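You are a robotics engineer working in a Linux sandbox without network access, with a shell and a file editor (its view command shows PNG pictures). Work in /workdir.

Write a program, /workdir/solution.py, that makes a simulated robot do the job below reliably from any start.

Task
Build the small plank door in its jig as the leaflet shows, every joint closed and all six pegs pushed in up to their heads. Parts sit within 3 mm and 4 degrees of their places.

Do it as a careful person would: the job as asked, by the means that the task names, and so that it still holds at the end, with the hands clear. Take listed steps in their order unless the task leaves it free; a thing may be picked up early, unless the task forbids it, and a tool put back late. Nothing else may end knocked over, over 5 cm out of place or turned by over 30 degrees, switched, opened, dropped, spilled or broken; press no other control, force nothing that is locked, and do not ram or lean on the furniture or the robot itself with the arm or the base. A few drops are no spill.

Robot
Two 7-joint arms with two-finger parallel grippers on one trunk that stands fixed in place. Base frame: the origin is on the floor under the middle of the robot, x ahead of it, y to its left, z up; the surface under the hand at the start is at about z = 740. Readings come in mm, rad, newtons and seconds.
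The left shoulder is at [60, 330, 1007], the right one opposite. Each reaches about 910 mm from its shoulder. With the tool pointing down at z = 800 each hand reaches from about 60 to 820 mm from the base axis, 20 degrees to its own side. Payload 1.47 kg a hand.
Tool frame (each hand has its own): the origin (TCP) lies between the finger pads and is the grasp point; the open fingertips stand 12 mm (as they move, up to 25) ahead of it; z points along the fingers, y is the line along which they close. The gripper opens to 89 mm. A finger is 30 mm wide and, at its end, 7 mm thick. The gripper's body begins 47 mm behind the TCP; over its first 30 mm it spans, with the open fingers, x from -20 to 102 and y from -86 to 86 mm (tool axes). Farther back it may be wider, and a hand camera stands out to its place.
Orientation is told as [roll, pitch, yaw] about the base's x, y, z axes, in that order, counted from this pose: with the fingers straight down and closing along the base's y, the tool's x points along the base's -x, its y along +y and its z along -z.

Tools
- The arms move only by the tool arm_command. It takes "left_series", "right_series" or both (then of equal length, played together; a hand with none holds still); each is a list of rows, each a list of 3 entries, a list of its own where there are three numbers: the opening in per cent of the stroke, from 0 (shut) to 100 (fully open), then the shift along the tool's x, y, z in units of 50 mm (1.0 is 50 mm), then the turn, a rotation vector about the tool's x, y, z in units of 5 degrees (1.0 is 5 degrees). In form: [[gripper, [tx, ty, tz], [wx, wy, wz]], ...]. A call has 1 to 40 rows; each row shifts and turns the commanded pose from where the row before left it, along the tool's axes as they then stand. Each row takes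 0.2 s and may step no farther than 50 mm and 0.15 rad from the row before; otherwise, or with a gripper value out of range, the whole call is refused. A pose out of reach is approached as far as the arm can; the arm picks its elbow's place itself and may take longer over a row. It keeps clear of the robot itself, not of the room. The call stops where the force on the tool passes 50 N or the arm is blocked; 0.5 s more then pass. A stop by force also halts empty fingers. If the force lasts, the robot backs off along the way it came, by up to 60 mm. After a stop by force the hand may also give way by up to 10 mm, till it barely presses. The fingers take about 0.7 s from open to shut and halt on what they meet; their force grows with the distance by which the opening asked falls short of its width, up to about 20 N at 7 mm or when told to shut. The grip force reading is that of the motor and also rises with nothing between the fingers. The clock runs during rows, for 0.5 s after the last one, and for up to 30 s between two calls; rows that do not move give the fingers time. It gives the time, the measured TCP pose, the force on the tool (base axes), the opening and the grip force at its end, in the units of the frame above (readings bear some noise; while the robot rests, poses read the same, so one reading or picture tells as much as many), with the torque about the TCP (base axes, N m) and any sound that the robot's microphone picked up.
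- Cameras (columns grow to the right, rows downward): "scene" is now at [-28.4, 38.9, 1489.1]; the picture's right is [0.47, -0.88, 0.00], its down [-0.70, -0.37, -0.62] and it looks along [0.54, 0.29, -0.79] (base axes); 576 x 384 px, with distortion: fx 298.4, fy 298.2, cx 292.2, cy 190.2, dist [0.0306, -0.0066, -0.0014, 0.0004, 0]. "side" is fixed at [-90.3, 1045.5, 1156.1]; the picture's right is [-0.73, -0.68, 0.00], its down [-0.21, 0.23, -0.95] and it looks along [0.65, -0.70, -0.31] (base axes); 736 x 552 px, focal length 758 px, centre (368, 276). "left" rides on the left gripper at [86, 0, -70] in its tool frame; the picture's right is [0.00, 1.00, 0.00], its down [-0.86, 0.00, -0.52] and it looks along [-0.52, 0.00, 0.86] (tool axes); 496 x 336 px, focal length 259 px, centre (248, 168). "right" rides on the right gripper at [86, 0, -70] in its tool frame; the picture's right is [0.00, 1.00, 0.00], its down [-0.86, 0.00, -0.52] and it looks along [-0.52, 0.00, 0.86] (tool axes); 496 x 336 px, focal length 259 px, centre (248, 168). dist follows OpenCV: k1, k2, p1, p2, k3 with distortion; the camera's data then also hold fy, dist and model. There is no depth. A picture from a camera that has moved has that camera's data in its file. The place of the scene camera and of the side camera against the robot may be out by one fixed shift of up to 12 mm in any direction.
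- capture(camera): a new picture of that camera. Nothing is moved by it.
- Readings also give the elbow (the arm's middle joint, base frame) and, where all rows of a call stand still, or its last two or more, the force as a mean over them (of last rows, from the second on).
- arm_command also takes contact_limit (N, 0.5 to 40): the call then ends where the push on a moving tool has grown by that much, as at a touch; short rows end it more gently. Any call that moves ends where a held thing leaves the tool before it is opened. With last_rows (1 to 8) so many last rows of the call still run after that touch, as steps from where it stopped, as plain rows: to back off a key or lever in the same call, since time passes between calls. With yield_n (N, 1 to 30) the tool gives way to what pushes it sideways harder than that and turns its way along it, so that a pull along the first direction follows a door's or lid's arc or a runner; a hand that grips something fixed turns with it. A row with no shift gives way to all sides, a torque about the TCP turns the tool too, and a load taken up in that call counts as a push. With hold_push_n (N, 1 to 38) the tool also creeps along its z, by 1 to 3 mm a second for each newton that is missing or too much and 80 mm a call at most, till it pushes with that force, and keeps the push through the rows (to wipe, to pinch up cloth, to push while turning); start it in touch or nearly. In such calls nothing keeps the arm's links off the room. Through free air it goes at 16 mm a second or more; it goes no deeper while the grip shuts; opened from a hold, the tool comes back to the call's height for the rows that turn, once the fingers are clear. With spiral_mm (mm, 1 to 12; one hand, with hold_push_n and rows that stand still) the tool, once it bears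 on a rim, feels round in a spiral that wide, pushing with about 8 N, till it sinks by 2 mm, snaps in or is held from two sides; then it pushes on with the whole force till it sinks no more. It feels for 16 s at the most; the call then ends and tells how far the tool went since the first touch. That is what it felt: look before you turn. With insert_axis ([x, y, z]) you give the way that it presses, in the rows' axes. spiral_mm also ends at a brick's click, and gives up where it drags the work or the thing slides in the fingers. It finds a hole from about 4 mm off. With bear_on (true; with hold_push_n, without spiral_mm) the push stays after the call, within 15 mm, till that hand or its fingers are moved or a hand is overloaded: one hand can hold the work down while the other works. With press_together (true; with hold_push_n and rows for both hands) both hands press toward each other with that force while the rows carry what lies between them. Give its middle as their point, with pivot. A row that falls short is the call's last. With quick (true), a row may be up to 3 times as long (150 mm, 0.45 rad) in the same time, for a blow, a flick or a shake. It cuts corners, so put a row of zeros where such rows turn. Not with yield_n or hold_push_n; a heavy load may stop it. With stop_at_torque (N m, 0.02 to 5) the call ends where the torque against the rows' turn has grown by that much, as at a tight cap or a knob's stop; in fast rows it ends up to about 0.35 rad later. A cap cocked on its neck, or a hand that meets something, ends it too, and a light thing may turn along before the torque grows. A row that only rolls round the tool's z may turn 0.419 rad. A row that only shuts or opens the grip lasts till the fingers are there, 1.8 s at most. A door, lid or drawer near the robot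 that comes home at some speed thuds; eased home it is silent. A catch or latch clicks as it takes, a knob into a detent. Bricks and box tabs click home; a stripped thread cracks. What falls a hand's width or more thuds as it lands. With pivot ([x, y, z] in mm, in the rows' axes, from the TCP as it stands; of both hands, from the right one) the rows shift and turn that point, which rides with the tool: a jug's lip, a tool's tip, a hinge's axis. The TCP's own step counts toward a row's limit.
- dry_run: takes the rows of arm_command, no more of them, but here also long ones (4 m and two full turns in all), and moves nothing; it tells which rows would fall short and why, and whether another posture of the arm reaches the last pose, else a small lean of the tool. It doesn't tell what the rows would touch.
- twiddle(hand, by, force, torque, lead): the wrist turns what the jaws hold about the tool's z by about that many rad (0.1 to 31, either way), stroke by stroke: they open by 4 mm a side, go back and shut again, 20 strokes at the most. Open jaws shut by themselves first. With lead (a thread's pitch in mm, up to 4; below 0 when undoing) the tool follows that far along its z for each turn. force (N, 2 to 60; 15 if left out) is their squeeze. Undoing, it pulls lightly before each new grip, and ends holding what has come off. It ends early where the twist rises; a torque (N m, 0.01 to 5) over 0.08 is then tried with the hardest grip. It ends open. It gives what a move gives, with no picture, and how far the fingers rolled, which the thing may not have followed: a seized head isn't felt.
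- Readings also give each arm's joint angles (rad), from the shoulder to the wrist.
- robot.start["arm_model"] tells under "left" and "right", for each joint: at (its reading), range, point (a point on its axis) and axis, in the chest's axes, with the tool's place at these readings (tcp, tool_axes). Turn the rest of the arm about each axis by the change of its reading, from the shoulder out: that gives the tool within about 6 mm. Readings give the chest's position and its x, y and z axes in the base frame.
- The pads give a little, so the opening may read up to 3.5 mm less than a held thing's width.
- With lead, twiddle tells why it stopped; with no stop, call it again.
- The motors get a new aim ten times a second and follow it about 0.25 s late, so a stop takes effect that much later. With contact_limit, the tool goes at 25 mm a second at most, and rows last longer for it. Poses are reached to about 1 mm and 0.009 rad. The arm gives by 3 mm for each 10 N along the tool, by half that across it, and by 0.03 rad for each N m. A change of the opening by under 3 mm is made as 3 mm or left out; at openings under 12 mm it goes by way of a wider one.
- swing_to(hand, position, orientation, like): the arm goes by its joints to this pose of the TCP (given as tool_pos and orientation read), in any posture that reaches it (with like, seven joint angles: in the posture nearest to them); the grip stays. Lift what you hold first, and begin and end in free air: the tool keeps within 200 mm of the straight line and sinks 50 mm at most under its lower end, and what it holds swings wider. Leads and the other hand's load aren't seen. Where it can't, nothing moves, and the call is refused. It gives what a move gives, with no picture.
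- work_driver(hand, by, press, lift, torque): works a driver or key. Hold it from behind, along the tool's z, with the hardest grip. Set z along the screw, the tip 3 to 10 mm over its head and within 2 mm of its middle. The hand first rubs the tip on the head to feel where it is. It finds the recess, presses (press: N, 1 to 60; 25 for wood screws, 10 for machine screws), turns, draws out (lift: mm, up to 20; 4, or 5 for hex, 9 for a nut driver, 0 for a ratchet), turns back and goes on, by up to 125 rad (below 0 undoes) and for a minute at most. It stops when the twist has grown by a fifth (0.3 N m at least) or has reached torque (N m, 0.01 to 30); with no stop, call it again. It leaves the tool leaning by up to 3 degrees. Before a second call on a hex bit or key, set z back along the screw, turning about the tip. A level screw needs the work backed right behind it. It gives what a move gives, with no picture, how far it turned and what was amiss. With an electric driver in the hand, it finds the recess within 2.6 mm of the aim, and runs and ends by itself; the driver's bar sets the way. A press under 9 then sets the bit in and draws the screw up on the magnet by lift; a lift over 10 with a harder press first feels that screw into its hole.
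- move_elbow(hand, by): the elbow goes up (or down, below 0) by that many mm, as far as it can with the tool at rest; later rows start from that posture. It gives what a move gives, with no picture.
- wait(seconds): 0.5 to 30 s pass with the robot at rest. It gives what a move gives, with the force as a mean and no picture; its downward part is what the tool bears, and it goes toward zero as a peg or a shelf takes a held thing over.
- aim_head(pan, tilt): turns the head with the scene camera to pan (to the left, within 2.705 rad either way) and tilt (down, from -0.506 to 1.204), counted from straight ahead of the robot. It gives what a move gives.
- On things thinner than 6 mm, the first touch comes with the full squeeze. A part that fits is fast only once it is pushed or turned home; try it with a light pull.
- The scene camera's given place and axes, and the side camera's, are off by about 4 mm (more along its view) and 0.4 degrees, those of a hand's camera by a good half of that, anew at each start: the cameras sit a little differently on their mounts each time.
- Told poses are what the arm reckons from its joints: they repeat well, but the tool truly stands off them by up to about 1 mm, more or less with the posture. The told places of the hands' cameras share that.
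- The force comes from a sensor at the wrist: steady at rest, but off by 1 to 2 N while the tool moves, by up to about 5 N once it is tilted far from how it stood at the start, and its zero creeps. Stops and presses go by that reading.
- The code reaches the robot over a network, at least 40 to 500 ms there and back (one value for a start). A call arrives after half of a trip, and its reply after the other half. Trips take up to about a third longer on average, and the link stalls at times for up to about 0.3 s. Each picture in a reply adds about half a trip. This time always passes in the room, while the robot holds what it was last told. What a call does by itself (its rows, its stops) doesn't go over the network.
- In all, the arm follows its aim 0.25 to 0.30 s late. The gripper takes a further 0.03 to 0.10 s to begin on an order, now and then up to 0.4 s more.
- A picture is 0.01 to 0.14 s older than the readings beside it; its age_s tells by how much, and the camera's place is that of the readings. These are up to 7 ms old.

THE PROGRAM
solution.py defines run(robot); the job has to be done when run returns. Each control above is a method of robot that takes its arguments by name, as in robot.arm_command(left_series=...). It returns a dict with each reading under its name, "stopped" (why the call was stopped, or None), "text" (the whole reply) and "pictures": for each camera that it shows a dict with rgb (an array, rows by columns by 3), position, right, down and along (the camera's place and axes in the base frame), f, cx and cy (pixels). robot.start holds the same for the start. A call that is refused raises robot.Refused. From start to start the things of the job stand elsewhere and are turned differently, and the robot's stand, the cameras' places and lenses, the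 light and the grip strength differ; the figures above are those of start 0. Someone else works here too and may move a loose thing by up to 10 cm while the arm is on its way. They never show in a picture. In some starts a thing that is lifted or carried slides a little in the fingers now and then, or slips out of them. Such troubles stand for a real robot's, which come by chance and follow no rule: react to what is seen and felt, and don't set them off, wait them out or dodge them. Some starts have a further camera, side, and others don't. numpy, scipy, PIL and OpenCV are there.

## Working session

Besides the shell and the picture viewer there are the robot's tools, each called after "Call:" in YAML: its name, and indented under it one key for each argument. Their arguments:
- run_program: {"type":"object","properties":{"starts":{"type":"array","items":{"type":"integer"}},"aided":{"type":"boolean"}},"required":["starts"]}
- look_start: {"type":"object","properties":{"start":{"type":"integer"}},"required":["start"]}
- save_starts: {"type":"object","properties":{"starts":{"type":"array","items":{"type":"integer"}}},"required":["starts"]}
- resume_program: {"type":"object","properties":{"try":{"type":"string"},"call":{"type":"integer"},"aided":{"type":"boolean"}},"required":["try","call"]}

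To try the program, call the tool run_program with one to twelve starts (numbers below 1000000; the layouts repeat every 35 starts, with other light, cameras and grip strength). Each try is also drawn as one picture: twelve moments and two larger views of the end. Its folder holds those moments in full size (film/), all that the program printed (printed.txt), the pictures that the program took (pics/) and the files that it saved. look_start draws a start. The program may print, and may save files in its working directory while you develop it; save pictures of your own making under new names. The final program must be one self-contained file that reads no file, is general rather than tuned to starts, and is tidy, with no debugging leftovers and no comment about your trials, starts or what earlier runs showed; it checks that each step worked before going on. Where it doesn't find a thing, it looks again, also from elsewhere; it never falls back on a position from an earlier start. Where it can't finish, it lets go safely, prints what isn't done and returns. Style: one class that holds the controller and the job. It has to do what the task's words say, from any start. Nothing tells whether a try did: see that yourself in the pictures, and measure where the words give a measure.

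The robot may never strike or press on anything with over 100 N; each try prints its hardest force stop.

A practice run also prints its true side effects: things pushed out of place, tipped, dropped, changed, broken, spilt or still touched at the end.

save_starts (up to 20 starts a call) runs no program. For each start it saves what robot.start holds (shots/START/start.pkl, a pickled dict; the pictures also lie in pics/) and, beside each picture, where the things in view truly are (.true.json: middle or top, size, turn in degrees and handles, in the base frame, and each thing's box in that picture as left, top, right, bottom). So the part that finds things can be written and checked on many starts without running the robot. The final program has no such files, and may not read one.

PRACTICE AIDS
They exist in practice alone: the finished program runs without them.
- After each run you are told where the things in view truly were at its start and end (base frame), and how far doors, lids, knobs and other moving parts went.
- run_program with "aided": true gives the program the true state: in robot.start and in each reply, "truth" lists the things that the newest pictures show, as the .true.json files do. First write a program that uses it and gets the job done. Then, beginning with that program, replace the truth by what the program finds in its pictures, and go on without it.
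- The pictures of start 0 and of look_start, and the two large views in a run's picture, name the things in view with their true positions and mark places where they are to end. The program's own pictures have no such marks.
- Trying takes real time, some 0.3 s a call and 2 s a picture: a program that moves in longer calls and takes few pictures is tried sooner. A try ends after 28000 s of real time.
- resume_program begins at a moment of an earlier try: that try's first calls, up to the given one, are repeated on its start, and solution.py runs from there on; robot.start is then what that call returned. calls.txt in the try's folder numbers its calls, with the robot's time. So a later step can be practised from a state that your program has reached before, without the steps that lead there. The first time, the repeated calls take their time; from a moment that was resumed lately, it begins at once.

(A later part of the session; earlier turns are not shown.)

```bash
cd /workdir; cat dev/dbg.py dev/r2.py dev/final.py dev/t19.py dev/t8.py dev/sm.py
```

```text
import pickle, time, os, json, traceback
np.set_printoptions(suppress=True, linewidth=200, precision=2)
T0 = time.time()
CONF = json.load(open("/workdir/dev/conf.json"))
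CALLS = [0]
def LOG(*a):
    with open("log.txt", "a") as f: print("%5.0f" % (time.time() - T0), *[x[:90] if isinstance(x, str) and x.startswith("the ") else x for x in a], file=f)
    if time.time() - T0 > CONF["limit"]:
        raise SystemExit("watchdog")
NV = [0]
def KEEP(self, picture):
    h = self.hand
    with open("views.pkl", "ab") as f:
        pickle.dump(dict(png=cv2.imencode(".png", picture["rgb"])[1], f=picture["f"], cx=picture["cx"], cy=picture["cy"], tool=h.pose, mount=h.mount, width=h.width, hand=h.name,
                         things=[(t.solid.name, t.pose.copy()) for t in self.things]), f)
    LOG("   view", NV[0]); NV[0] += 1
def FORCE(hand, reply): hand.force, hand.torque = np.array(reply[hand.name + "_wrist_force"]), np.array(reply[hand.name + "_wrist_torque"])
def SAVE(self, name):
    pickle.dump([(t.solid.name, t.pose) for t in self.things], open(name, "wb"))
class PICK(pickle.Pickler):
    def persistent_id(self, o): return o.name if isinstance(o, Record) and hasattr(o, "pieces") else None
def CHECKPOINT(self):
    with open("state_%d.pkl" % CALLS[0], "wb") as f: PICK(f).dump({k: v for k, v in vars(self).items() if k not in ("robot", "solids", "views")})
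    LOG("CHECKPOINT", CALLS[0], "view", NV[0])
def UNPICK(self, path):
    u = pickle.Unpickler.__new__(type("U", (pickle.Unpickler,), dict(persistent_load=lambda s, n: self.solids[n]))); u.__init__(open(path, "rb"))
    vars(self).update(u.load())
def RESUME(self):
    if not CONF.get("resume"): return False
    run, call = CONF["resume"]
    UNPICK(self, "/workdir/runs/%s/state_%d.pkl" % (run, call)); CALLS[0] = call
    self.read(self.robot.start)
    return True
class PROXY:
    def __init__(self, robot):
        self.r, self.Refused, self.start = robot, robot.Refused, dict(robot.start)
        if "arm_model" not in self.start: self.start["arm_model"] = pickle.load(open("/workdir/shots/3/start.pkl", "rb"))["arm_model"]
    def __getattr__(self, name):
        def call(**k):
            CALLS[0] += 1
            if CALLS[0] > 2500 or time.time() - T0 > CONF["limit"]: raise SystemExit("watchdog")
            r = getattr(self.r, name)(**k)
            odd = [l for l in r["text"].splitlines() if not l.startswith(("left_", "right_", "time", "chest", "head pan", "left joints allow", "right joints allow"))]
            if odd and name != "capture" and CONF.get("text"): LOG("   text", " | ".join(odd)[:300])
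            if r.get("sound"): LOG("  SOUND", r["sound"])
            return r
        return call
def DESC(p): return '%s at %s -> %s cost %.1f ease %.2f w %g/%g pick %s home %s short %d grip %s n%d'%(p.part.solid.name,p.part.pose[:3,3].round(),p.place.pose[:3,3].round(),p.cost,p.ease,p.take.width,p.take.opening,np.degrees(tool_angles(p.take.pose)).round(),np.degrees(tool_angles(p.home)).round(),p.short,(p.home[:3,3]-p.place.pose[:3,3]).round(),len(p.path))




def run(robot):
    try:
        DoorBuilder(PROXY(robot)).build()
        LOG("cpu", time.process_time(), "calls", CALLS[0])
    except BaseException:
        open("log.txt", "a").write(traceback.format_exc())
import re
src=''.join(open(f'/workdir/dev/{f}.py').read() for f in ('p1','p3','p3b','p2','p2b','p4'))
lines=[l for l in src.split('\n') if not re.search(r'\b(LOG|KEEP|SAVE|FORCE|CHECKPOINT|RESUME)\(',l)]
src='\n'.join(lines).rstrip()+'\n\n\ndef run(robot):\n    DoorBuilder(robot).build()\n'
src=re.sub(r'\n{4,}','\n\n\n',src)
compile(src,'solution.py','exec')
import sys
open(sys.argv[1] if len(sys.argv)>1 else '/workdir/solution.py','w').write(src)
print(len(src.split('\n')),'lines; longest',max(map(len,src.split('\n'))))
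from t8 import *
import offb; offb.LOG=lambda *a:None
kind,seed,n=sys.argv[1],int(sys.argv[2]),int(sys.argv[3]); rng=np.random.default_rng(seed); acts=[]
def carry2(p): acts.append(('IN' if p.place.kind else 'aside'+B.hand.name[0]+'%d'%p.place.pose[2,3])+'/%.1f'%p.ease); p.part.pose=p.place.pose@p.flip; p.part.tries+=1; p.place.f=p.flip
def drag2(p): acts.append('drag'+B.hand.name[0]+str(np.r_[(p.end-B.jig.pose)[:2,3],57*heading(p.end[:,1])].round())); p.part.pose=p.end; p.part.tries+=1
B.carry,B.drag=carry2,drag2
def prepare(s,kind):
    setup(sorted(glob.glob(f'../runs/017_start{s}/things.pkl'))[-1])
    places=[p for st in B.steps for p in st]; last=max(i for i,p in enumerate(places) if p.kind==kind)-rng.integers(2 if kind=='board' else 6)
    for i,p in enumerate(places):
        if i!=last and (i<last or p.kind==kind):
            t=sorted([t for t in B.loose() if t.solid.name==p.kind],key=lambda t:-t.pose[0,3])[0]; p.f=p.flips[0]; t.pose=p.pose@p.f; secure(t,p)
    return [t for t in B.loose() if t.solid.name==kind][0]
def settle(part,d):
    board=part.solid.name=='board'; cloud=B.obstacles(part); best=(1e9,None)
    for t in range(400):
        if not board:
            p=B.jig.pose@shift(*(d[:2]+rng.normal(size=2)*t/4),5.5)@turn(Z*d[2])
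            if depth_among([t for t in B.things if t is not part],apply(p,part.solid.cloud)).max()<-0.5: return p
            continue
        q=np.zeros(5) if t==0 else best[2]+rng.normal(size=5)*(3,3,.1,.1,.05)*rng.random()
        p=B.jig.pose@shift(*(d[:2]+q[:2]),0)@turn(Z*(d[2]+q[4]))@turn((*q[2:4],0))@turn(-Y*np.pi/2)
        c=cloud[norm((cloud-p[:3,3])[:,:2],axis=1)<80]; loc=apply(inverse(p),c); h=(loc[:,0]+4)/p[2,0]; loc=loc-h[:,None]*p[2,:3]
        z=max(h[(abs(loc[:,1])<66)&(abs(loc[:,2])<33)].max(initial=0),B.table-apply(p,part.solid.cloud)[:,2].min())
        p=shift(Z*z)@p; e=z+0.15*norm(q[:2])
        if e<best[0] and p[2,0]>.3 and (t==0 or depth_in(part.solid,apply(inverse(p),c)).max(initial=-1)<.5): best=(e,p,q)
    return best[1] if best[1][2,3]<B.table+82 else settle(part,d+(-25 if d[0]<0 else 25,0,0))
for k in range(n):
    rng=np.random.default_rng(seed*1000+k); s=rng.choice([0,2,9,14,20,21,26,27]); part=prepare(s,kind); acts.clear()
    d=rng.uniform((-170,-380,0),(130,-100 if k%3 else 250,6.28)); part.pose=settle(part,d)
    if len(sys.argv)>4 and str(k) not in sys.argv[4:]: continue
    part.tries=0; dt(); d=np.r_[(part.pose-B.jig.pose)[:3,3],57*heading(part.pose[:,1]),np.degrees(np.arccos(min(1,top_face(part.pose)[2])))]
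    for i in range(6):
        B.hand=B.hands[0]
        if part.place: break
        try: B.advance(B.open_places())
        except RuntimeError as e: acts.append('FAIL'); break
    print(k,s,B.jig.pose[:2,3].round(),d.round(),*acts,'%.0fs'%dt(),flush=True)
from offb import *
def LOG(*a): pass
T=[time.time()]
def dt(): d=time.time()-T[0]; T[0]=time.time(); return d
def carry(p):
    short=p.place.kind and p.part.solid.name in('peg','stile')
    print(('%s%.2f/%d(%.0fs)'%(p.part.solid.name[0],p.ease,p.short,dt())) if short else '\n  '+('' if p.place.kind else 'ASIDE '+B.hand.name+' ')+' '.join(DESC(p).split())+' (%.0fs)'%dt(),end=' ',flush=True)
    p.part.pose=p.place.pose@p.flip; p.part.tries+=1; p.place.f=p.flip
def drag(p):
    part=p.part
    print('\n  DRAG',B.hand.name,part.solid.name,[s[:2,3].round() for s in p.stops[1:]],np.degrees(tool_angles(p.stops[0])).round(),np.degrees(tool_angles(p.stops[-1])).round(),'(%.0fs)'%dt(),end=' ',flush=True); part.pose=p.end; part.tries+=1
def secure(part,place): part.place,place.part,place.flip=place,part,place.f
def switch(h): B.hand=h
B.carry,B.drag,B.secure,B.switch_to=carry,drag,secure,switch; B.examine=B.search=lambda x:None; B.hands[1].mount=MOUNT.copy()
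def play(last=None):
    for n in range(24):
        B.hand=B.hands[0]
        if not (places:=B.open_places()) or places[0].kind==last: break
        try: B.advance(places)
        except RuntimeError as e: print('\n  FAIL',e,'(%.0fs)'%dt(),[t.pose[:3,3] for t in B.candidates(places)]); break
if __name__=='__main__':
  for s in sys.argv[1:]:
    setup(sorted(glob.glob(f'../runs/*_start{s.rstrip("r")}/things.pkl'))[-1]); print('\n==',s,B.jig.pose[:2,3].round(),end=' ')
    play('board' if s[-1]=='r' else None)
import sys,re,glob
for d in sys.argv[1:]:
  for f in sorted(glob.glob(f'/workdir/runs/{d}/log.txt'),key=lambda f:int(re.search(r'start(\d+)',f)[1])):
    out=[]; v=0; last=None
    for l in open(f):
        w=l.replace('[',' ').replace(']',' ').split()
        if len(w)<2: continue
        k=w[1]; s=None
        if k=='view': v=w[2]
        elif k=='PLAN': s='|'+(w[2][0].upper() if w[2]!='none' else 'none')
        elif k=='probe': s='+' if 'True' in l else '-'
        elif k=='inspect': s='(%.1f,%.1f)'%(float(w[-2]),float(w[-1])) if float(w[-2])>2.5 or float(w[-1])>1.5 else '.'
        elif k=='pressed': s='p%.1f'%float(w[2])
        elif k=='SETBACK': s=' <%s v%s %s> '%(w[0],v,' '.join(w[3:])[:34]) if w[2:]!=last else '<>'; last=w[2:]
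        elif k=='REFUSED': s='r'
        elif k=='DRY': s='d'
        elif k=='SHORT': s='!short%s '%w[0]
        elif k=='PUSH': s='|push'
        elif k=='groove' and w[2]=='flipped': s='g'
        elif k=='missing' and w[2]!='mount': s='missing '
        elif k=='cpu': s=' END %ss cpu %.0f calls %s'%(w[0],float(w[2]),w[4])
        elif 'Error' in w[0] or 'Exit' in w[0]: s=' '+l.strip()
        if s: out.append(s)
    print(re.search(r'start(\d+)',f)[1]+':',re.sub(r'(\|none)+','|none',''.join(out))[:900])
```

```bash
cd /workdir/dev; cat t26.py ed.py offb.py; cat p1.py p3.py
```

```text
import sys; sys.argv=['x','board','1','6','99']
exec(open('t19.py').read())
part.pose=resting(part.solid,B.jig.pose@shift(160,-310,0)@turn(Z*np.radians(7)),turn(Y*np.pi/2)); places=B.open_places(); print([p.pose[:3,3] for p in places])
B.hand=B.hands[1]; spots=B.spots(part,FLIPS)
for s in spots: print((s.pose-B.jig.pose)[:3,3].round(),round(57*heading(s.pose[:,1])),round(s.price,1))
for _ in range(8):
    plan=B.plan(part,spots,20); print(desc(plan),dt())
    if not plan: break
    print(B.leads_on(B.hands[0],part,plan.place.pose@plan.flip,places),dt()); plan.place.flips=[]
def sub(f,*pairs):
    s=open(f).read()
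    for a,b in zip(pairs[::2],pairs[1::2]):
        assert s.count(a)==1,(f,s.count(a),a); s=s.replace(a,b)
    open(f,'w').write(s)
def cut(f,a,b,new):
    s=open(f).read(); i=s.index(a); j=s.index(b,i+1) if b else len(s)
    open(f,'w').write(s[:i]+new+s[j:])
from off import *
for f in ('dbg','p4'): exec(compile(open(f'/workdir/dev/{f}.py').read(),f'/workdir/dev/{f}.py','exec'))
def LOG(*a): print(*a)
import off; off.LOG=LOG
B=DoorBuilder(Record(start=pickle.load(open('/workdir/shots/3/start.pkl','rb'))))
def setup(f):
    B.things=things_of(pickle.load(open(f,'rb')),B.solids); B.hand=B.hands[0]
    for t in B.things:
        t.tries=t.evidence=0
        if t.solid.fixed and t.pose[0,0]<0: t.pose=t.pose@FLIPS[3]
    B.unpack()
def desc(p): return 'None' if p is None else DESC(p)
"""Builds the small plank door in its jig: stile, rails, boards, top stile, pegs.

Lengths are in mm, angles in rad, and poses are 4 x 4 matrices in the base frame. Each thing is
modelled as it stands in the finished door: x through the door, y along the jig, z up.
"""
from bisect import bisect_left
from contextlib import suppress
from functools import lru_cache
from heapq import heappop, heappush
from itertools import combinations, islice, permutations, product
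from types import SimpleNamespace as Record

import cv2
import numpy as np
from scipy.spatial import ConvexHull, cKDTree
from scipy.spatial.transform import Rotation

X, Y, Z = np.eye(3)
norm = np.linalg.norm
FLIPS = [np.diag([x, y, x * y, 1.0]) for x in (1, -1) for y in (1, -1)]     # none, and half turns about x, y, z


# ---------------------------------------------------------------- poses

def shift(*offset):
    pose = np.eye(4)
    pose[:3, 3] = np.ravel(offset)
    return pose


def turn(vector):
    pose = np.eye(4)
    pose[:3, :3] = cv2.Rodrigues(np.asarray(vector, float))[0]
    return pose


def frame(x, y, z, origin):
    pose = np.eye(4)
    pose[:3] = np.column_stack([x, y, z, origin])
    return pose


def inverse(pose):
    return frame(*pose[:3, :3], -pose[:3, 3] @ pose[:3, :3])


def apply(pose, points):
    return np.asarray(points) @ pose[:3, :3].T + pose[:3, 3]


def unit(vector):
    return vector / np.maximum(norm(vector, axis=-1, keepdims=True), 1e-9)


def offset(a, b):
    """Shift and turn that lead from pose a to pose b, in a's axes."""
    step = inverse(a) @ b
    return np.r_[step[:3, 3], Rotation.from_matrix(step[:3, :3]).as_rotvec()]


def nudge(pose, step):
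    return pose @ shift(step[:3]) @ turn(step[3:])


def heading(vector):
    return np.arctan2(vector[1], vector[0])


def upright(pose):
    """The pose rolled about its x axis till its y axis is level."""
    y = unit(np.cross(Z, pose[:3, 0]) + 1e-3 * pose[:3, 1])
    return frame(pose[:3, 0], y, np.cross(pose[:3, 0], y), pose[:3, 3])


def placed(pose, origin):
    return frame(*pose[:3, :3].T, origin)


# ---------------------------------------------------------------- solids

def block(*spans):
    """Corners of a box; each span is (from, to), or a length centred on zero."""
    return np.array(list(product(*[s if np.ndim(s) else (-s / 2, s / 2) for s in spans])), float)


def depth_in(solid, points):
    """How far points, in the solid's axes, lie inside it; below zero outside."""
    x, y, z = ((solid.high - solid.low) / 2 - np.abs(points - (solid.high + solid.low) / 2)).T
    depth = np.minimum(np.minimum(x, y), z)
    near = depth > -15
    depth[near] = -(solid.normals @ points[near].T + solid.levels[:, None]).reshape(*solid.layout, -1).max(1).min(0)
    return depth


def piece_faces(corners):
    equations = ConvexHull(corners).equations
    return equations[np.unique(equations.round(4) + 0.0, axis=0, return_index=True)[1]]


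def piece_edges(corners, faces, spacing):
    """Rows of point, direction and the two face normals along the edges of a convex piece."""
    on_face = np.abs(corners @ faces[:, :3].T + faces[:, 3]) < 1e-4
    for i, j in combinations(range(len(faces)), 2):
        ends = corners[on_face[:, i] & on_face[:, j]]
        if len(ends) >= 2:
            direction = unit(np.cross(faces[i, :3], faces[j, :3]))
            a, b = ends[np.argsort(ends @ direction)[[0, -1]]]
            count = int(round(norm(b - a) ** 0.75 * 2 / spacing))
            for k in range(count):
                yield np.r_[a + (b - a) * (k + 0.5) / count, direction, faces[i, :3], faces[j, :3]]


def piece_skin(corners, faces, spacing):
    """Rows of point and normal spread over the faces of a convex piece."""
    for face in faces:
        u = unit(np.cross(face[:3], np.eye(3)[np.argmin(np.abs(face[:3]))]))
        axes = np.array([u, np.cross(face[:3], u)])
        flat = corners[np.abs(corners @ face[:3] + face[3]) < 1e-4] @ axes.T
        ticks = [np.linspace(a, b, 2 * max(1, round((b - a) / spacing)) + 1)[1::2]
                 for a, b in zip(flat.min(0), flat.max(0))]
        points = np.stack(np.meshgrid(*ticks), -1).reshape(-1, 2) @ axes - face[:3] * face[3]
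        points = points[(points @ faces[:, :3].T + faces[:, 3]).max(1) < 1e-3]
        yield np.c_[points, np.tile(face[:3], (len(points), 1))]


def make_solid(name, pieces, holes=(), spacing=4.0):
    """A union of convex pieces with its visible edges and skin; holes are rims on faces across x."""
    faces = [piece_faces(p) for p in pieces]
    most = max(map(len, faces))
    planes = np.vstack([f[np.arange(most) % len(f)] for f in faces])
    corners = np.vstack(pieces)
    solid = Record(name=name, pieces=pieces, normals=planes[:, :3], levels=planes[:, 3],
                   layout=(len(pieces), most), low=corners.min(0), high=corners.max(0))
    edges = np.array([e for p, f in zip(pieces, faces) for e in piece_edges(p, f, spacing)])
    across = np.cross(edges[:, 3:6], edges[:, 6:9])
    filled = np.mean([depth_in(solid, edges[:, :3] + 0.1 * (np.cos(a) * edges[:, 6:9] + np.sin(a) * across)) > 0
                      for a in (np.arange(24) + 0.5) * np.pi / 12], axis=0)
    edges = np.c_[edges, filled][(np.abs(filled - 0.5) > 0.03) & (filled < 0.9)]
    rims = [np.r_[c + HOLE_RADIUS * (np.cos(a) * Y + np.sin(a) * Z), np.cos(a) * Z - np.sin(a) * Y,
                  np.sign(c[0]) * X, np.sign(c[0]) * X, 0.25]
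            for c in holes for a in np.arange(10) * np.pi / 5]
    solid.edges = np.vstack([edges, *rims])
    skin = np.vstack([s for p, f in zip(pieces, faces) for s in piece_skin(p, f, 1.6 * spacing)])
    solid.skin = skin[depth_in(solid, skin[:, :3] + 0.1 * skin[:, 3:]) < 0]
    solid.inner = (solid.skin[:, :3] - 3 * solid.skin[:, 3:])[::3]
    solid.cloud = np.vstack([corners, edges[:, :3], solid.skin[:, :3]])
    return solid


def hides(solid, eye, points, slack=0.05):
    """Which of the sight lines from the eye to the points, all in the solid's axes, it cuts."""
    rays = points - eye
    rays[np.abs(rays) < 1e-9] = 1e-9
    a, b = (solid.low + slack - eye) / rays, (solid.high - slack - eye) / rays
    cut = np.maximum(np.minimum(a, b).max(1), 0) < np.minimum(np.maximum(a, b).min(1), 1)
    if cut.any():
        rate = (solid.normals @ rays[cut].T + 3e-10).reshape(*solid.layout, -1)
        at = -(solid.normals @ eye + solid.levels + slack).reshape(*solid.layout, 1) / rate
        enter = np.maximum(np.where(rate < 0, at, 0).max(1), 0)
        cut[cut] = (enter < np.minimum(np.where(rate > 0, at, 1).min(1), 1)).any(0)
    return cut


# ---------------------------------------------------------------- the parts

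SIDES = (-1, 1)
HOLE_RADIUS = 4.5
BOARD_SLOTS = [(x, 0, 41) for x in (-60, -20, 20, 60)]
PEG_SLOTS = [(-8, y, 27) for y in (-38, 0, 38)]
ROLLS = [turn(X * angle) for angle in (0, -0.5, 0.5)]
JOINTS = (-165.0, 0.0, 165.0)       # along a stile


HANDLES = {                         # where a part can be held: a box, the axis across which, and how unwelcome
    "stile": [(block(22, 400, 40), 0, 0), (block(22, 400, 40), 2, 0.5)],
    "end rail": [(block(22, 40, 120), 1, 0), (block(22, 40, 120), 0, 0.2), (block(7.8, 25.8, 196), 1, 0.5)],
    "middle rail": [(block(22, 50, 120), 1, 0), (block(22, 50, 120), 0, 0.2), (block(7.8, 35.8, 196), 1, 0.5)],
    "board": [(block(8, 30, 64), 0, 0), (block(8, 130, 64), 0, 1), (block(6, 50, 66), 2, 0.5), (block(6, 100, 66), 2, 2)],
    "peg": [(block((-22, -8), 12, 12), 1, 0)],
}


def stile_solid():
    pieces = [block((4.3 * s, 11 * s), 400, 40) for s in SIDES]
    pieces += [block(8.6, (178.3 * s, 200 * s), 40) for s in SIDES]
    pieces += [block(8.6, (18.3 * s, 151.7 * s), (-20, 13)) for s in SIDES]
    return make_solid("stile", pieces, [np.array([11.0 * s, y, -3]) for s in SIDES for y in JOINTS])


def rail_solid(name, width, core):
    pieces = [block((4.6 * s, 11 * s), width, 120) for s in SIDES] + [block(9.2, core, 120)]
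    pieces.append(np.r_[block(7.8, width - 14.2, 192), block(4.5, width - 18, 198)])
    return make_solid(name, pieces, [np.array([3.9 * s, 0, 83.0 * t]) for s in SIDES for t in SIDES])


def jig_solid():
    pieces = [block(84, 444, (0, 14)), block(23, 402, (14, 30))]
    pieces += [np.r_[block((11.5 * s, 28 * s), (63 * t, 113 * t), (14, 49)),
                     block((14.5 * s, 28 * s), (63 * t, 113 * t), (54, 54))] for s in SIDES for t in SIDES]
    pieces += [np.r_[block(32, (200.7 * t, 218 * t), (14, 47)), block(32, (203.7 * t, 218 * t), (52, 52))]
               for t in SIDES]
    return make_solid("jig", pieces)


def make_solids():
    rack = [block(156, 100, (0, 8))] + [block(np.clip((x - 15.2, x + 15.2), -75, 75), 90, (8, 24))
                                        for x in (-80, -40, 0, 40, 80)]
    shank = [(x, radius * np.cos(a), radius * np.sin(a))
             for x, radius in ((-8, 4), (18, 4), (22, 2.6)) for a in np.radians(np.arange(15, 360, 30))]
    solids = [
        stile_solid(), jig_solid(), rail_solid("end rail", 40, (-20, 13)), rail_solid("middle rail", 50, 36),
        make_solid("board", [np.r_[block(8, 129, 63), block(5, 132, 66)]]),
        make_solid("peg", [block((-22, -8), 11.5, 11.5), np.array(shank)], spacing=1.8),
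        make_solid("peg block", [block(32, 116, (6, 42)), block(40, 116, (0, 6))]),
        make_solid("stand", [block(164, 72, (0, 6)), block(148, 56, (6, 46))]),
        make_solid("rack", rack),
        make_solid("full rack", rack + [block(8, 132, 66) + slot for slot in BOARD_SLOTS]),
        make_solid("leaflet", [np.r_[block((0, 190), 420, (0, 0)), block((148, 150), 420, (258, 258))]], spacing=6),
    ]
    for s in solids:
        s.fixed = s.name not in HANDLES
        s.wooden = {"leaflet": 0, "full rack": 0.7, "board": 0.3}.get(s.name, 1)
        s.boxes = s.pieces if s.fixed else [block(*zip(s.low, s.high))]
        s.doubts = {"stile": FLIPS[:2], "end rail": FLIPS[:2], "peg": ROLLS}.get(s.name, FLIPS[:1])
        s.core = s.inner
        if s.name == "peg":
            s.inner = (s.skin[:, :3] - 1.5 * s.skin[:, 3:])[::2]
            s.core = s.inner[s.inner[:, 0] < -11]
        if "rail" in s.name:
            s.boxes = [block(22, 2 * s.high[1], 120)]
        if s.name == "leaflet":
            s.boxes = [block((0, 190), 420, (0, 1))]
        s.grips = [grip for handle in HANDLES.get(s.name, ()) for grip in make_grips(s, *handle)]
    return {solid.name: solid for solid in solids}


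def make_grips(solid, box, axis, price):
    """Holds on a box across one axis: for each way to turn the tool, its poses in the solid's axes and their faults."""
    low, high = box.min(0), box.max(0)
    width, across = (high - low)[axis], np.roll(np.eye(3), -axis, axis=0)
    ticks = [np.linspace(a - 10, b + 10, 15) if b - a < 70 else np.linspace(a, b, 13) for a, b in zip(low, high)]
    ticks[axis] = [(low + high)[axis] / 2]
    tips = np.array(list(product(*ticks)))
    pad = np.array(list(product(np.arange(-14, 15, 2), [0], np.arange(-29, 0, 2))))
    weight = 7e-6 * sum(ConvexHull(piece).volume for piece in solid.pieces)
    for side, angle in product(SIDES, np.radians(np.arange(0, 360, 10))):
        ahead = np.cos(angle) * across[1] + np.sin(angle) * across[2]
        tool = frame(np.cross(side * across[0], ahead), side * across[0], ahead, np.zeros(3))
        spots = tips[:, None] + apply(tool, pad)
        touching = ((spots >= low) & (spots <= high)).all(2)
        count = touching.sum(1)
        middle = touching @ pad / np.maximum(count, 1)[:, None]
        radius = np.sqrt(np.abs(touching @ np.square(pad).sum(1) / np.maximum(count, 1) - np.square(middle).sum(1)) + 1)
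        fault = price + 60 / np.maximum(count, 1) + weight * norm(tips + apply(tool, middle), axis=1) / (13 * radius)
        fault += np.maximum(depth_in(solid, tips + apply(tool, MOUNT[:3, 3] - fingertip(width) * Z)) + 40, 0) / 15
        order = [i for i in np.argsort(fault) if count[i] >= 18 and fault[i] < 5]
        yield Record(tool=tool, width=width, origins=tips[order] - fingertip(width) * ahead, faults=fault[order])


# ---------------------------------------------------------------- the hand

OPEN = 88.8
LENS = 0.544                        # the camera's lean toward the fingers
MOUNT = frame(Y, [-np.cos(LENS), 0, -np.sin(LENS)], [-np.sin(LENS), 0, np.cos(LENS)], [86, 0, -70])


def fingertip(width):
    """How far the fingertips stand ahead of the TCP at this opening."""
    return np.interp(width, (0, 22, 40, 50, 62, 75, 89), (24.2, 25, 24, 22.8, 20.5, 17, 12))


@lru_cache(256)
def hand_boxes(width):
    """The gripper, its camera and the wrist as boxes (low and high corner) in tool axes."""
    tip, half = fingertip(width), width / 2
    finger = [((-15, half, tip - 18), (15, half + 7, tip)),
              ((-15, half, tip - 48), (15, half + 13, tip - 18)),
              ((-15, half - 4, tip - 58), (15, half + 28, tip - 45)),
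              ((-12, half - 10, tip - 100), (12, min(half + 52, 87), tip - 55))]
    body = [((-26, -52, -90), (26, 52, -47)), ((-35, -50, -150), (35, 50, -90)),
            ((-57, -18, -119), (-30, 18, -83)), ((-46, -52, -290), (46, 52, -150)),
            ((72, -22, -102), (106, 22, -64)), ((30, -10, -128), (80, 10, -92))]
    return np.sort(np.r_[finger, np.multiply(finger, (1, -1, 1)), body], axis=1)


def hand_extent(pose, width, direction):
    """How far the hand reaches in a direction of the base frame."""
    return (hand_boxes(width) * (direction @ pose[:3, :3])).max(1).sum(1).max() + direction @ pose[:3, 3]


def touching(pose, width, direction, spot):
    """The pose shifted so that the fingertips, coming in that direction, just touch the spot."""
    corners = apply(pose, block(30, width + 14, (0, fingertip(width))))
    ahead = corners @ direction
    return shift(spot - corners[ahead > ahead.max() - 1].mean(0)) @ pose


def hand_room(pose, width, cloud, most=8):
    """How far the hand keeps off the points, up to the most that matters."""
    low, high = hand_boxes(width).transpose(1, 2, 0)[..., None]
    x, y, z = local = pose[:3, :3].T @ cloud.T - (pose[:3, 3] @ pose[:3, :3])[:, None]
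    near = (np.abs(x) < 15 + most) & (z < 25 + most) | (np.abs(x - 25) < 82 + most) & (z < most - 47)
    local = local[:, None, near & (np.abs(y) < 87 + most)]
    return np.maximum(low - local, local - high).max(0).min(initial=most)
```

```bash
cd /workdir/dev; cat p3b.py p2.py p2b.py
```

```text
# ---------------------------------------------------------------- the arm

def arm_frames(arm, angles):
    """Tool poses, joint points and joint axes for rows of joint angles."""
    rotation, origin = np.tile(np.eye(3), (len(angles), 1, 1)), np.zeros((len(angles), 3))
    points, axes = [], []
    for point, axis, cross, angle in zip(arm.points, arm.axes, arm.crosses, (angles - arm.at).T[..., None, None]):
        points.append(rotation @ point + origin)
        axes.append(rotation @ axis)
        rotation = rotation @ (np.eye(3) + np.sin(angle) * cross + (1 - np.cos(angle)) * (cross @ cross))
        origin = points[-1] - rotation @ point
    poses = np.tile(np.eye(4), (len(angles), 1, 1))
    poses[:, :3, :3], poses[:, :3, 3] = rotation, origin
    return poses @ arm.tool, np.stack(points, 1), np.stack(axes, 1)


def arm_follow(arm, angles, goal, rounds):
    """Least joint motion toward a tool pose: the angles, what is still missing, and the Jacobians."""
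    for left in range(rounds, -1, -1):
        poses, points, axes = arm_frames(arm, angles)
        spin = Rotation.from_matrix(goal[..., :3, :3] @ poses[:, :3, :3].transpose(0, 2, 1)).as_rotvec()
        error = np.c_[(goal[..., :3, 3] - poses[:, :3, 3]) / 400, spin]
        jacobian = np.concatenate([np.cross(axes, poses[:, None, :3, 3] - points) / 400, axes], 2)
        if left:
            square = jacobian.transpose(0, 2, 1) @ jacobian + 4e-4 * np.eye(6)
            step = (jacobian @ np.linalg.solve(square, error[..., None]))[..., 0]
            angles = angles + step / np.maximum(1, np.abs(step).max(1, keepdims=True) / 0.5)
    return Record(angles=angles, miss=400 * norm(error, axis=1), jacobian=jacobian, points=points)


def make_arm(start, hand):
    model, chest = start["arm_model"][hand], frame(*start["chest axes"], start["chest position"])
    axes = unit(np.array(model["axis"]) @ chest[:3, :3].T)
    return Record(at=np.array(model["at"]), limits=np.array(model["range"]).T, axes=axes,
                  crosses=[np.cross(np.eye(3), a) for a in axes], points=apply(chest, model["point"]),
                  tool=chest @ frame(*model["tool_axes"], model["tcp"]))



DOWN = FLIPS[2]


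def tool_pose(origin, angles):
    """The tool pointing down, turned by the last of the angles and then leaning by the first two."""
    return shift(origin) @ turn(angles * (X + Y)) @ turn(angles * Z) @ DOWN


def lean(a, b):
    """The shortest turn from direction a to direction b."""
    axis = np.cross(a, b)
    return unit(axis) * np.arctan2(norm(axis), a @ b)


def tool_angles(pose):
    tilt = lean(-Z, pose[:3, 2])
    return tilt + Z * heading(-(turn(-tilt) @ pose)[:3, 0])


def wrap(angle):
    return (angle + np.pi) % (2 * np.pi) - np.pi


def between(a, b, long_way=False, step=36):
    """Poses from a to b that are one row of a command apart."""
    first, change = tool_angles(a), tool_angles(b) - tool_angles(a)
    change[2] = wrap(change[2]) - long_way * np.copysign(2 * np.pi, wrap(change[2]))
    way = b[:3, 3] - a[:3, 3]
    count = 1 + int(max(norm(way) / step, norm(change) / 0.12))
    return [tool_pose(a[:3, 3] + way * k / count, first + change * k / count) for k in range(1, count + 1)]


def make_rows(poses, opening):
    """The rows of a command that lead along the poses."""
    steps = [offset(a, b) for a, b in zip(poses, poses[1:])]
    return [[min(100 * opening / OPEN, 100), list(s[:3] / 50), list(np.degrees(s[3:]) / 5)] for s in steps]


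def stretch(arm, pose):
    """The least distance from shoulder to wrist with which the tool can have this pose."""
    x, y, z = ((arm.points[0] - pose[..., None, :3, 3]) @ pose[..., :3, :3])[..., 0, :].T
    return np.hypot(np.hypot(x, y) - 76, z + 247)


# ---------------------------------------------------------------- pictures

MAP_SCALE = 25000
FREE, WOOD, RED = range(3)          # the layers of a view's tones; only pegs are red


def make_view(picture, tool, mount, width):
    """A hand camera's picture as maps of slopes, edge directions, the part free of the fingers, and tones."""
    rgb = cv2.GaussianBlur(picture["rgb"].astype(np.float32), (0, 0), 0.6)
    grey = rgb.mean(2)
    view = Record(pose=mount, tool=tool, focal=picture["f"], rgb=picture["rgb"],
                  centre=np.float32([picture["cx"], picture["cy"]]) - 0.5, size=grey.shape[::-1])
    free = np.ones(grey.shape, np.float32)
    for (low, high), side in product(hand_boxes(width)[:4], SIDES):
        corners = block(*zip(np.maximum(low - 2, (-99, width / 2 - 1.5, -60)), high + 2)) * (1, side, 1)
        cv2.fillConvexPoly(free, cv2.convexHull(project(view, corners)[0].astype(np.int32)), 0)
    warmth = cv2.GaussianBlur(np.log((rgb[..., 0] + 8) / (rgb[..., 2] + 8)), (0, 0), 0.8)
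    lit = (grey > 0.7 * np.median(grey)) & (rgb.max(2) < 250) & (free > 0)
    cast = float(np.percentile(warmth[lit], 20)) if lit.any() else 0.0
    tint = cv2.GaussianBlur(rgb[..., 0] - float(np.exp(cast)) * rgb[..., 2], (0, 0), 0.5)
    level = cv2.GaussianBlur(grey, (0, 0), 3) + 20
    slopes = cv2.merge([cv2.Sobel(c, cv2.CV_32F, dx, 1 - dx, scale=1 / 8) for dx in (1, 0) for c in (grey, tint)])
    dx, dy = slopes[..., :2], slopes[..., 2:]
    weight = free / (np.square(slopes).sum(2) + (0.035 * level) ** 2)
    grain = [(dx * dx - dy * dy).sum(2) * weight, 2 * (dx * dy).sum(2) * weight, free]
    wood = np.maximum((warmth - cast - 0.08) / 0.1 + 3 * np.maximum(grey / level - 1, 0), 0.8 * (rgb[..., 0] > 240))
    red = cv2.GaussianBlur(np.log(rgb + 10) @ np.float32((1, -1.4, 0.4)), (0, 0), 1.2)
    tones = [free * np.clip(tone, 0, 1) for tone in (1, wood, (red - np.median(red) - 0.06) / 0.04)]
    view.slopes, view.level, view.grain, view.tones = (
        (m * MAP_SCALE).astype(np.int16) for m in (slopes / 255, level / 255, np.dstack(grain), np.dstack(tones)))
    view.pose = tool @ mount
    return view


def project(view, points):
    """Pixels of points, and whether they lie in the picture."""
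    pose = view.pose.astype(points.dtype)
    local = (points - pose[:3, 3]) @ pose[:3, :3]
    pixels = local[..., :2] * (view.focal / np.maximum(local[..., 2:], 1)) + view.centre
    return pixels, (local[..., 2] > 12) & (np.abs(pixels[..., 0] - view.size[0] / 2) < view.size[0] / 2 - 4) & (
        np.abs(pixels[..., 1] - view.size[1] / 2) < view.size[1] / 2 - 4)


def sample(image, pixels):
    flat = pixels.reshape(-1, 2).astype(np.float32)
    grid = np.zeros((len(flat) // 512 + 1, 512, 2), np.float32)
    grid.reshape(-1, 2)[:len(flat)] = flat
    values = cv2.remap(image, grid, None, cv2.INTER_LINEAR).reshape(-1, *image.shape[2:])
    return values[:len(flat)].reshape(pixels.shape[:-1] + image.shape[2:]) / np.float32(MAP_SCALE)


def in_sight(view, points, things, own=None):
    pixels, seen = project(view, points)
    seen &= sample(view.tones, pixels)[:, FREE] > 0.5
    for thing in [*things, *([own] if own and all(t is not own for t in things) else [])]:
        if seen.any():
            back = inverse(thing.pose)
            seen[seen] = ~hides(thing.solid, apply(back, view.pose[:3, 3]), apply(back, points[seen]),
                                0.05 if thing is own else 0.5)
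    return seen


def visible_edges(view, thing, things):
    """The thing's outline and sharp creases as far as the view shows them."""
    edges = thing.solid.edges
    sight = unit(apply(inverse(thing.pose), view.pose[:3, 3]) - edges[:, :3])
    a, b = (edges[:, 6:9] * sight).sum(1), (edges[:, 9:12] * sight).sum(1)
    hollow = edges[:, 12] > 0.65
    keep = hollow | ((np.maximum(a, b) > 0.12) & ((edges[:, 12] < 0.35) | (a * b < 0)))
    edges = edges[keep & (np.abs((edges[:, 3:6] * sight).sum(1)) < 0.95)]
    return edges[in_sight(view, apply(thing.pose, edges[:, :3]), things, thing)]


def match_edges(view, pose, edges, reach):
    """For each model edge point: how far the picture's edge lies beside it, and how that moves with the pose."""
    relative = inverse(view.pose) @ pose
    local, along = apply(relative, edges[:, :3]), edges[:, 3:6] @ relative[:3, :3].T
    depth = np.maximum(local[:, 2:], 1)
    ray = local[:, :2] / depth
    tangent = unit(along[:, :2] - ray * along[:, 2:])
    normal = tangent[:, ::-1] * (1, -1)
    pixels = ray * view.focal + view.centre
    steps = np.arange(-np.ceil(reach) - 1, np.ceil(reach) + 2)
    stride = np.maximum(0.6 * view.focal / depth, 1)        # close to the lens, pixels are finer than the model
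    slopes = sample(view.slopes, pixels[:, None] + steps[:, None] * (stride * normal)[:, None])
    across, lengthwise = (norm(slopes[..., :2] * d[:, None, :1] + slopes[..., 2:] * d[:, None, 1:], axis=2)
                          for d in (normal, tangent))
    before, here, after = across[:, :-2], across[:, 1:-1], across[:, 2:]
    contrast = here / (sample(view.level, pixels)[:, None] + 0.004)
    peak = (here >= before) & (here > after) & (here > 1.8 * lengthwise[:, 1:-1]) & (contrast > 0.012)
    gap = steps[1:-1] + np.clip(0.5 * (after - before) / np.maximum(2 * here - before - after, 1e-8), -0.5, 0.5)
    strength = peak * contrast / (contrast + 0.03)
    best = np.arange(len(edges)), (strength * np.exp(-(gap / reach) ** 2)).argmax(1)
    pull = np.c_[normal, -(normal * ray).sum(1)] * view.focal / (depth * stride)
    own_pull = pull @ relative[:3, :3]
    return Record(gap=gap[best], strength=strength[best],
                  by_thing=np.c_[own_pull, np.cross(edges[:, :3], own_pull)],
                  by_camera=-np.c_[pull, np.cross(local, pull)])


def match_weights(match, reach):
    return 0.5 * match.strength / (1 + (match.gap / (0.35 * reach)) ** 2) ** 2


def refine(thing, views, things, spread, reaches, expected=None):
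    """Moves the thing's pose onto its edges in the views; spread is the doubt along and about its axes."""
    first, stiffness = thing.pose if expected is None else expected, 1 / np.square(np.maximum(spread, 1e-5))
    for stage, reach in enumerate(reaches):
        if stage % 2 == 0:
            seen = [(v, e) for v in views for e in [visible_edges(v, thing, things)] if len(e) > 3]
        for _ in range(2):
            matrix, vector = np.diag(stiffness), stiffness * offset(thing.pose, first)
            for view, edges in seen:
                match = match_edges(view, thing.pose, edges, reach)
                weighted = match.by_thing.T * match_weights(match, reach)
                matrix += weighted @ match.by_thing
                vector += weighted @ match.gap
            thing.pose = nudge(thing.pose, np.linalg.solve(matrix, vector))
    return thing


def calibrate(mount, views, things, movable=True):
    """Fits the camera's seat on the hand to things seen from many sides, and their poses too if they are movable."""
    stiffness = np.outer([1] + [1 if movable else 1e9] * len(things), (0.02, 0.02, 0.02, 100, 100, 100)).ravel()
    seen = [(v, i, e) for v in views for i, t in enumerate(things) for e in [visible_edges(v, t, things)] if len(e) > 3]
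    for reach in np.r_[np.geomspace(24, 3, 20), np.geomspace(16, 1.5, 20)]:
        matrix, vector = np.diag(stiffness), np.zeros(len(stiffness))
        for view, i, edges in seen:
            match = match_edges(view, things[i].pose, edges, reach)
            jacobian, index = np.c_[match.by_camera, match.by_thing], np.r_[0:6, 6 * i + 6:6 * i + 12]
            weighted = jacobian.T * match_weights(match, reach)
            matrix[np.ix_(index, index)] += weighted @ jacobian
            vector[index] += weighted @ match.gap
        steps = np.linalg.solve(matrix, vector).reshape(-1, 6)
        mount = nudge(mount, steps[0])
        for thing, step in zip(things, steps[1:]):
            thing.pose = nudge(thing.pose, step)
        for view in views:
            view.pose = view.tool @ mount
    return mount


# ---------------------------------------------------------------- finding things

def picture_lines(view):
    """Straight edges in a picture, as pairs of pixels."""
    if not hasattr(view, "lines"):
        red, blue = (view.rgb[..., c].astype(np.float32) for c in (0, 2))
        detector, lines = cv2.createLineSegmentDetector(), []
        for layer in (1.8 * red - 0.9 * blue, blue):
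            found = detector.detect(np.clip(layer * 135 / max(np.median(layer), 30), 0, 255).astype(np.uint8))[0]
            lines += [] if found is None else list(found.reshape(-1, 2, 2))
        view.lines = distinct_lines(np.array(lines, float).reshape(-1, 2, 2), 22, 3)[0]
    return view.lines


def distinct_lines(lines, shortest, tolerance):
    """Drops short lines and repeats of earlier ones; gives the rest and how often each came."""
    lines = lines[norm(lines[:, 1] - lines[:, 0], axis=1) > shortest]
    flat = lines.reshape(-1, 2 * lines.shape[2])
    tree = cKDTree(np.r_[flat, lines[:, ::-1].reshape(flat.shape)])
    counts, taken = np.zeros(len(lines), int), np.zeros(len(lines), bool)
    for i, near in enumerate(tree.query_ball_point(flat, tolerance * 1.4)):
        if not taken[i]:
            counts[i] = len(near)
            taken[np.array(near) % len(lines)] = True
    return lines[counts > 0], counts[counts > 0]


def space_lines(views, lowest, highest):
    """Lifts each picture's lines to the heights at which the other views show an edge as well."""
    share, levels, result = np.linspace(0.06, 0.94, 7), 100, []
    first, last = (g.ravel() for g in np.meshgrid(*[np.arange(levels)] * 2))
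    slanted = np.rint(first[:, None] + (last - first)[:, None] * share).astype(int) + levels * np.arange(len(share))
    for view in views:
        eye, lines = view.pose[:3, 3], picture_lines(view)
        rays = np.concatenate([(lines - view.centre) / view.focal, np.ones((len(lines), 2, 1))], 2) @ view.pose[:3, :3].T
        rays /= np.maximum(-rays[..., 2:], 1e-3)
        rays = rays[(norm(rays, axis=2).max(1) < 2) & in_sight(view, eye + rays.mean(1) * (eye[2] - lowest), [])]
        drops = 1 / np.linspace(1 / (eye[2] - lowest), 1 / max(eye[2] - highest, 0.45 * (eye[2] - lowest)), levels)
        along = rays[:, 1] - rays[:, 0]
        spots = ((rays[:, :1] + along[:, None] * share[:, None])[:, :, None] * drops[:, None]).astype(np.float32)
        votes, voters = np.zeros(spots.shape[:-1], np.float32), np.zeros(spots.shape[:-1], np.float32)
        for other in sorted(views, key=lambda v: norm(v.pose[:3, 3] - eye))[1:9]:
            pixels, inside = project(other, eye + spots)
            normal = unit(pixels[:, -1:] - pixels[:, :1])[..., ::-1].astype(np.float32) * np.float32((1, -1))
            grain = sample(other.grain, pixels)
            double = normal[..., 0] ** 2 - normal[..., 1] ** 2, 2 * normal[..., 0] * normal[..., 1]
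            votes += inside * np.maximum(grain[..., 0] * double[0] + grain[..., 1] * double[1], 0)
            voters += inside * grain[..., 2]
        support = (votes / (voters + 1.5)).reshape(len(rays), len(share) * levels)
        totals = sum(support[:, column] for column in slanted.T) / len(share)
        for ray, total in zip(rays, totals):
            best = total.argmax()
            if total[best] > 0.2:
                result.append((total[best], eye + ray * drops[[first[best], last[best]], None]))
    result.sort(key=lambda r: -r[0])
    return distinct_lines(np.array([r[1] for r in result]).reshape(-1, 2, 3), 20, 3)[0]


def tone_share(views, points, tone=WOOD):
    """Share of the views that show this tone where the points would be."""
    total = np.zeros(points.shape, np.float32)
    for view in views:
        pixels, inside = project(view, points)
        total += inside[..., None] * sample(view.tones, pixels)
    return (total[..., tone] + 0.35) / (total[..., FREE] + 0.5)


def guesses(solid, lines, table):
    """Poses that lay a long edge of the solid on one of the lines and leave it near the table."""
    lines = np.r_[lines, lines[:, ::-1]]
    lengths, along = norm(lines[:, 1] - lines[:, 0], axis=1), unit(lines[:, 1] - lines[:, 0])
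    side = unit(np.cross(Z, along))
    bases = np.tile(np.eye(4), (len(lines), 1, 1))
    bases[:, :3] = np.stack([along, side, np.cross(along, side), lines[:, 0]], 2)
    rolls = np.array([turn(X * a) for a in np.radians(np.arange(0, 360, 90 if solid.fixed else 10))])
    poses = [np.empty((0, 4, 4))]
    for box, (x, y), flip in product(solid.boxes, permutations(np.eye(3), 2), FLIPS if solid.fixed else FLIPS[:1]):
        spin = frame(x, y, np.cross(x, y), np.zeros(3)) @ flip
        corners = apply(spin, box)
        length = np.ptp(corners[:, 0])
        if length > 0.45 * np.ptp(box, axis=0).max() or length > 80:
            fitting = bases[(lengths < length + 8) & (lengths > 0.3 * length)]
            poses.append((fitting[:, None] @ (rolls @ shift(-corners.min(0)) @ spin)).reshape(-1, 4, 4))
    poses = np.concatenate(poses)
    lowest = (poses[:, 2, :3] @ np.vstack(solid.pieces).T).min(1) + poses[:, 2, 3] - table
    if not solid.fixed:
        return poses[(lowest > -7) & (lowest < 90)]
    poses = poses[(poses[:, 2, 2] > 0.995) & (np.abs(poses[:, 2, 3] - table) < 7)]
    return np.array([shift(*p[:2, 3], table) @ turn(Z * heading(p[:, 0])) for p in poses]).reshape(-1, 4, 4)


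def rough_scores(solid, poses, views):
    """For many poses: how well the solid's main edges follow edges in the views."""
    edges = solid.edges[solid.edges[:, 12] < 0.4]
    edges = edges[np.linspace(0, len(edges) - 1, 70).astype(int)].astype(np.float32)
    spins, origins = poses[:, :3, :3].transpose(0, 2, 1).astype(np.float32), poses[:, None, :3, 3].astype(np.float32)
    points, along = edges[:, :3] @ spins + origins, edges[:, 3:6] @ spins
    votes, voters = np.zeros(len(poses)), np.zeros(len(poses))
    for view in views:
        near = np.flatnonzero(project(view, origins[:, 0])[1])
        sight = (view.pose[:3, 3] - origins[near]) @ poses[near, :3, :3] - edges[:, :3]
        facing = np.maximum((sight * edges[:, 6:9]).sum(2), (sight * edges[:, 9:12]).sum(2)) > 0
        pixels, inside = project(view, points[near])
        tangent = unit(project(view, points[near] + along[near])[0] - pixels)
        grain = sample(view.grain, pixels) * (facing & inside)[..., None]
        votes[near] += np.maximum(grain[..., 0] * (tangent[..., 1] ** 2 - tangent[..., 0] ** 2)
                                  - 2 * grain[..., 1] * tangent[..., 0] * tangent[..., 1], 0).sum(1)
        voters[near] += grain[..., 2].sum(1)
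    return votes / (voters + 40)


def support(thing, views, things):
    """How well the views bear out that the thing is where its pose says, from 0 to 1."""
    hits, count, tones, peg = 0, 0, np.zeros(3), thing.solid.name == "peg"
    inner = apply(thing.pose, thing.solid.inner)
    for view in views:
        edges = visible_edges(view, thing, things)
        if len(edges) > 3:
            match = match_edges(view, thing.pose, edges, 1.5)
            hits += (np.minimum(2 * match.strength, 1) * np.exp(-(match.gap / 1.2) ** 2)).sum()
            count += len(edges)
            pixels, inside = project(view, inner)
            tones += sample(view.tones, pixels[in_sight(view, inner, things) if peg else inside]).sum(0)
    share = (tones[RED if peg else WOOD] + 1) / (tones[FREE] * thing.solid.wooden + 1)
    return (hits + 0.35 * peg * (count - hits)) / (count + 10) * min(1.1 * share, 1) ** min(len(views) - 1 + 2 * peg, 3)


def depth_among(things, points):
    """How far points lie inside any of the things; below zero outside."""
    depths = [depth_in(t.solid, apply(inverse(t.pose), points.reshape(-1, 3))) for t in things]
    return np.max([np.full(points.size // 3, -1e3), *depths], axis=0).reshape(points.shape[:-1])


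def overlap(thing, things):
    """The share of the thing that would reach into the others."""
    return (depth_among([t for t in things if t is not thing], apply(thing.pose, thing.solid.core)) > 0).mean()


def spread_of(solid):
    return np.array((6, 6, 0.3, 0.001, 0.001, 0.05) if solid.fixed else (6, 6, 6, 0.1, 0.1, 0.1))


def best_fit(solid, poses, views, things, spread, reaches=(4, 2.5, 1.5), expected=None):
    """Refines each of the poses; gives the support and pose of the best."""
    fits = [refine(Record(solid=solid, pose=pose), views, things, spread, reaches, expected) for pose in poses]
    rated = [(support(fit, views, things) * (overlap(fit, things) < 0.04), fit.pose) for fit in fits]
    return max(rated, key=lambda r: r[0], default=(0, None))


def find(solid, lines, views, things, table):
    """The support and pose of the best place for one more thing of this kind among the known ones."""
    spots = lines[:, :1] + (lines[:, 1:] - lines[:, :1]) * np.linspace(0.1, 0.9, 5)[:, None]
    fresh = (tone_share(views, spots).mean(1) >= 0.3 * solid.wooden) & (depth_among(things, spots).min(1) < -1)
    poses = guesses(solid, lines[fresh], table)
    for count, least in ((8, 0.7), (48, 0.85)):
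        probes = solid.inner[np.linspace(0, len(solid.inner) - 1, count).astype(int)]
        probes = probes @ poses[:, :3, :3].transpose(0, 2, 1) + poses[:, None, :3, 3]
        keep = tone_share(views, probes.astype(np.float32)).mean(1) >= least * solid.wooden
        poses = poses[keep][(depth_among(things, probes[keep]) > 0).sum(1) < 3]
    scores, starts = rough_scores(solid, poses, views), []
    corners = block(*zip(solid.low, solid.high)) @ poses[:, :3, :3].transpose(0, 2, 1) + poses[:, None, :3, 3]
    marks = np.sort(corners @ turn((0.3, 0.3, 0.3))[:3, :3], axis=1).reshape(-1, 24)
    while len(starts) < 12 and (scores > 0).any():
        starts.append(poses[scores.argmax()])
        scores[np.abs(marks - marks[scores.argmax()]).max(1) < 8] = 0
    score, pose = best_fit(solid, starts, views, things, spread_of(solid))
    return best_fit(solid, [pose @ f for f in solid.doubts], views, things, spread_of(solid)) if score else (0, None)


def find_peg(solid, views, things, table):
    """The support and pose of the best place for one more peg, found by its red tone."""
    spots = [np.empty((0, 3))]
    for view in views:
        _, _, stats, centres = cv2.connectedComponentsWithStats((view.tones[..., RED] > MAP_SCALE / 2).astype(np.uint8))
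        centres = centres[1:][stats[1:, cv2.CC_STAT_AREA] > 25]
        rays = np.c_[(centres - view.centre) / view.focal, np.ones(len(centres))] @ view.pose[:3, :3].T
        drops = view.pose[2, 3] - table - np.arange(4, 250, 3)
        spots += [view.pose[:3, 3] + np.outer(drops, ray / -ray[2]) for ray in rays if ray[2] < -0.3]
    spots = np.vstack(spots)
    for names, least in ((("peg", "leaflet"), 10), ({t.solid.name for t in things}, 1)):
        spots = spots[depth_among([t for t in things if t.solid.name in names], spots) < -least]
    scores, starts = tone_share(views, spots, RED) - 0.55 + 1e-4 * (table - spots[:, 2]), []
    scores[sum(project(view, spots)[1] * 1 for view in views) < 3] = 0
    turns = [turn(Z * a) @ turn(Y * b) for a, b in product(np.arange(12) * np.pi / 6, (0, 0.6, -0.6))]
    while len(starts) < 100 and (scores > 0).any():
        spot = spots[scores.argmax()]
        starts += [shift(spot) @ spin @ shift(3, 0, 0) for spin in (*turns, turn(-Y * np.pi / 2))]
        scores[norm(spots - spot, axis=1) < 30] = 0
    return best_fit(solid, starts, views, things, np.array((6, 6, 6, 0.2, 0.2, 0.4)), (7, 4, 2.5, 1.5))


def groove_contrast(rail, views, things):
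    """How much plainer the views show a dark groove where the end rail's pose has it than on its other side."""
    others, contrasts = [t for t in things if t is not rail], []
    for side in SIDES:
        points = apply(rail.pose, block(np.linspace(-8, 8, 9), [20.3 * side], np.linspace(-50, 50, 21)))
        total, count = 0.12, 1
        for view in views:
            seen = in_sight(view, points, others).reshape(9, -1).all(0)
            facing = unit(view.pose[:3, 3] - points.mean(0)) @ rail.pose[:3, 1] * side
            if facing > 0.25 and seen.any():
                red = sample(view.rgb, project(view, points)[0])[:, 0] * MAP_SCALE
                shade = np.log(red + 10).reshape(9, -1)[:, seen].mean(1)
                valley = max(min(shade[:k + 1].max(), shade[k:].max()) - shade[k] for k in range(1, 8))
                total, count = total + valley * facing * seen.sum(), count + facing * seen.sum()
        contrasts.append(total / count)
    LOG("  groove", np.array(contrasts))
    return contrasts[1] - contrasts[0]
```

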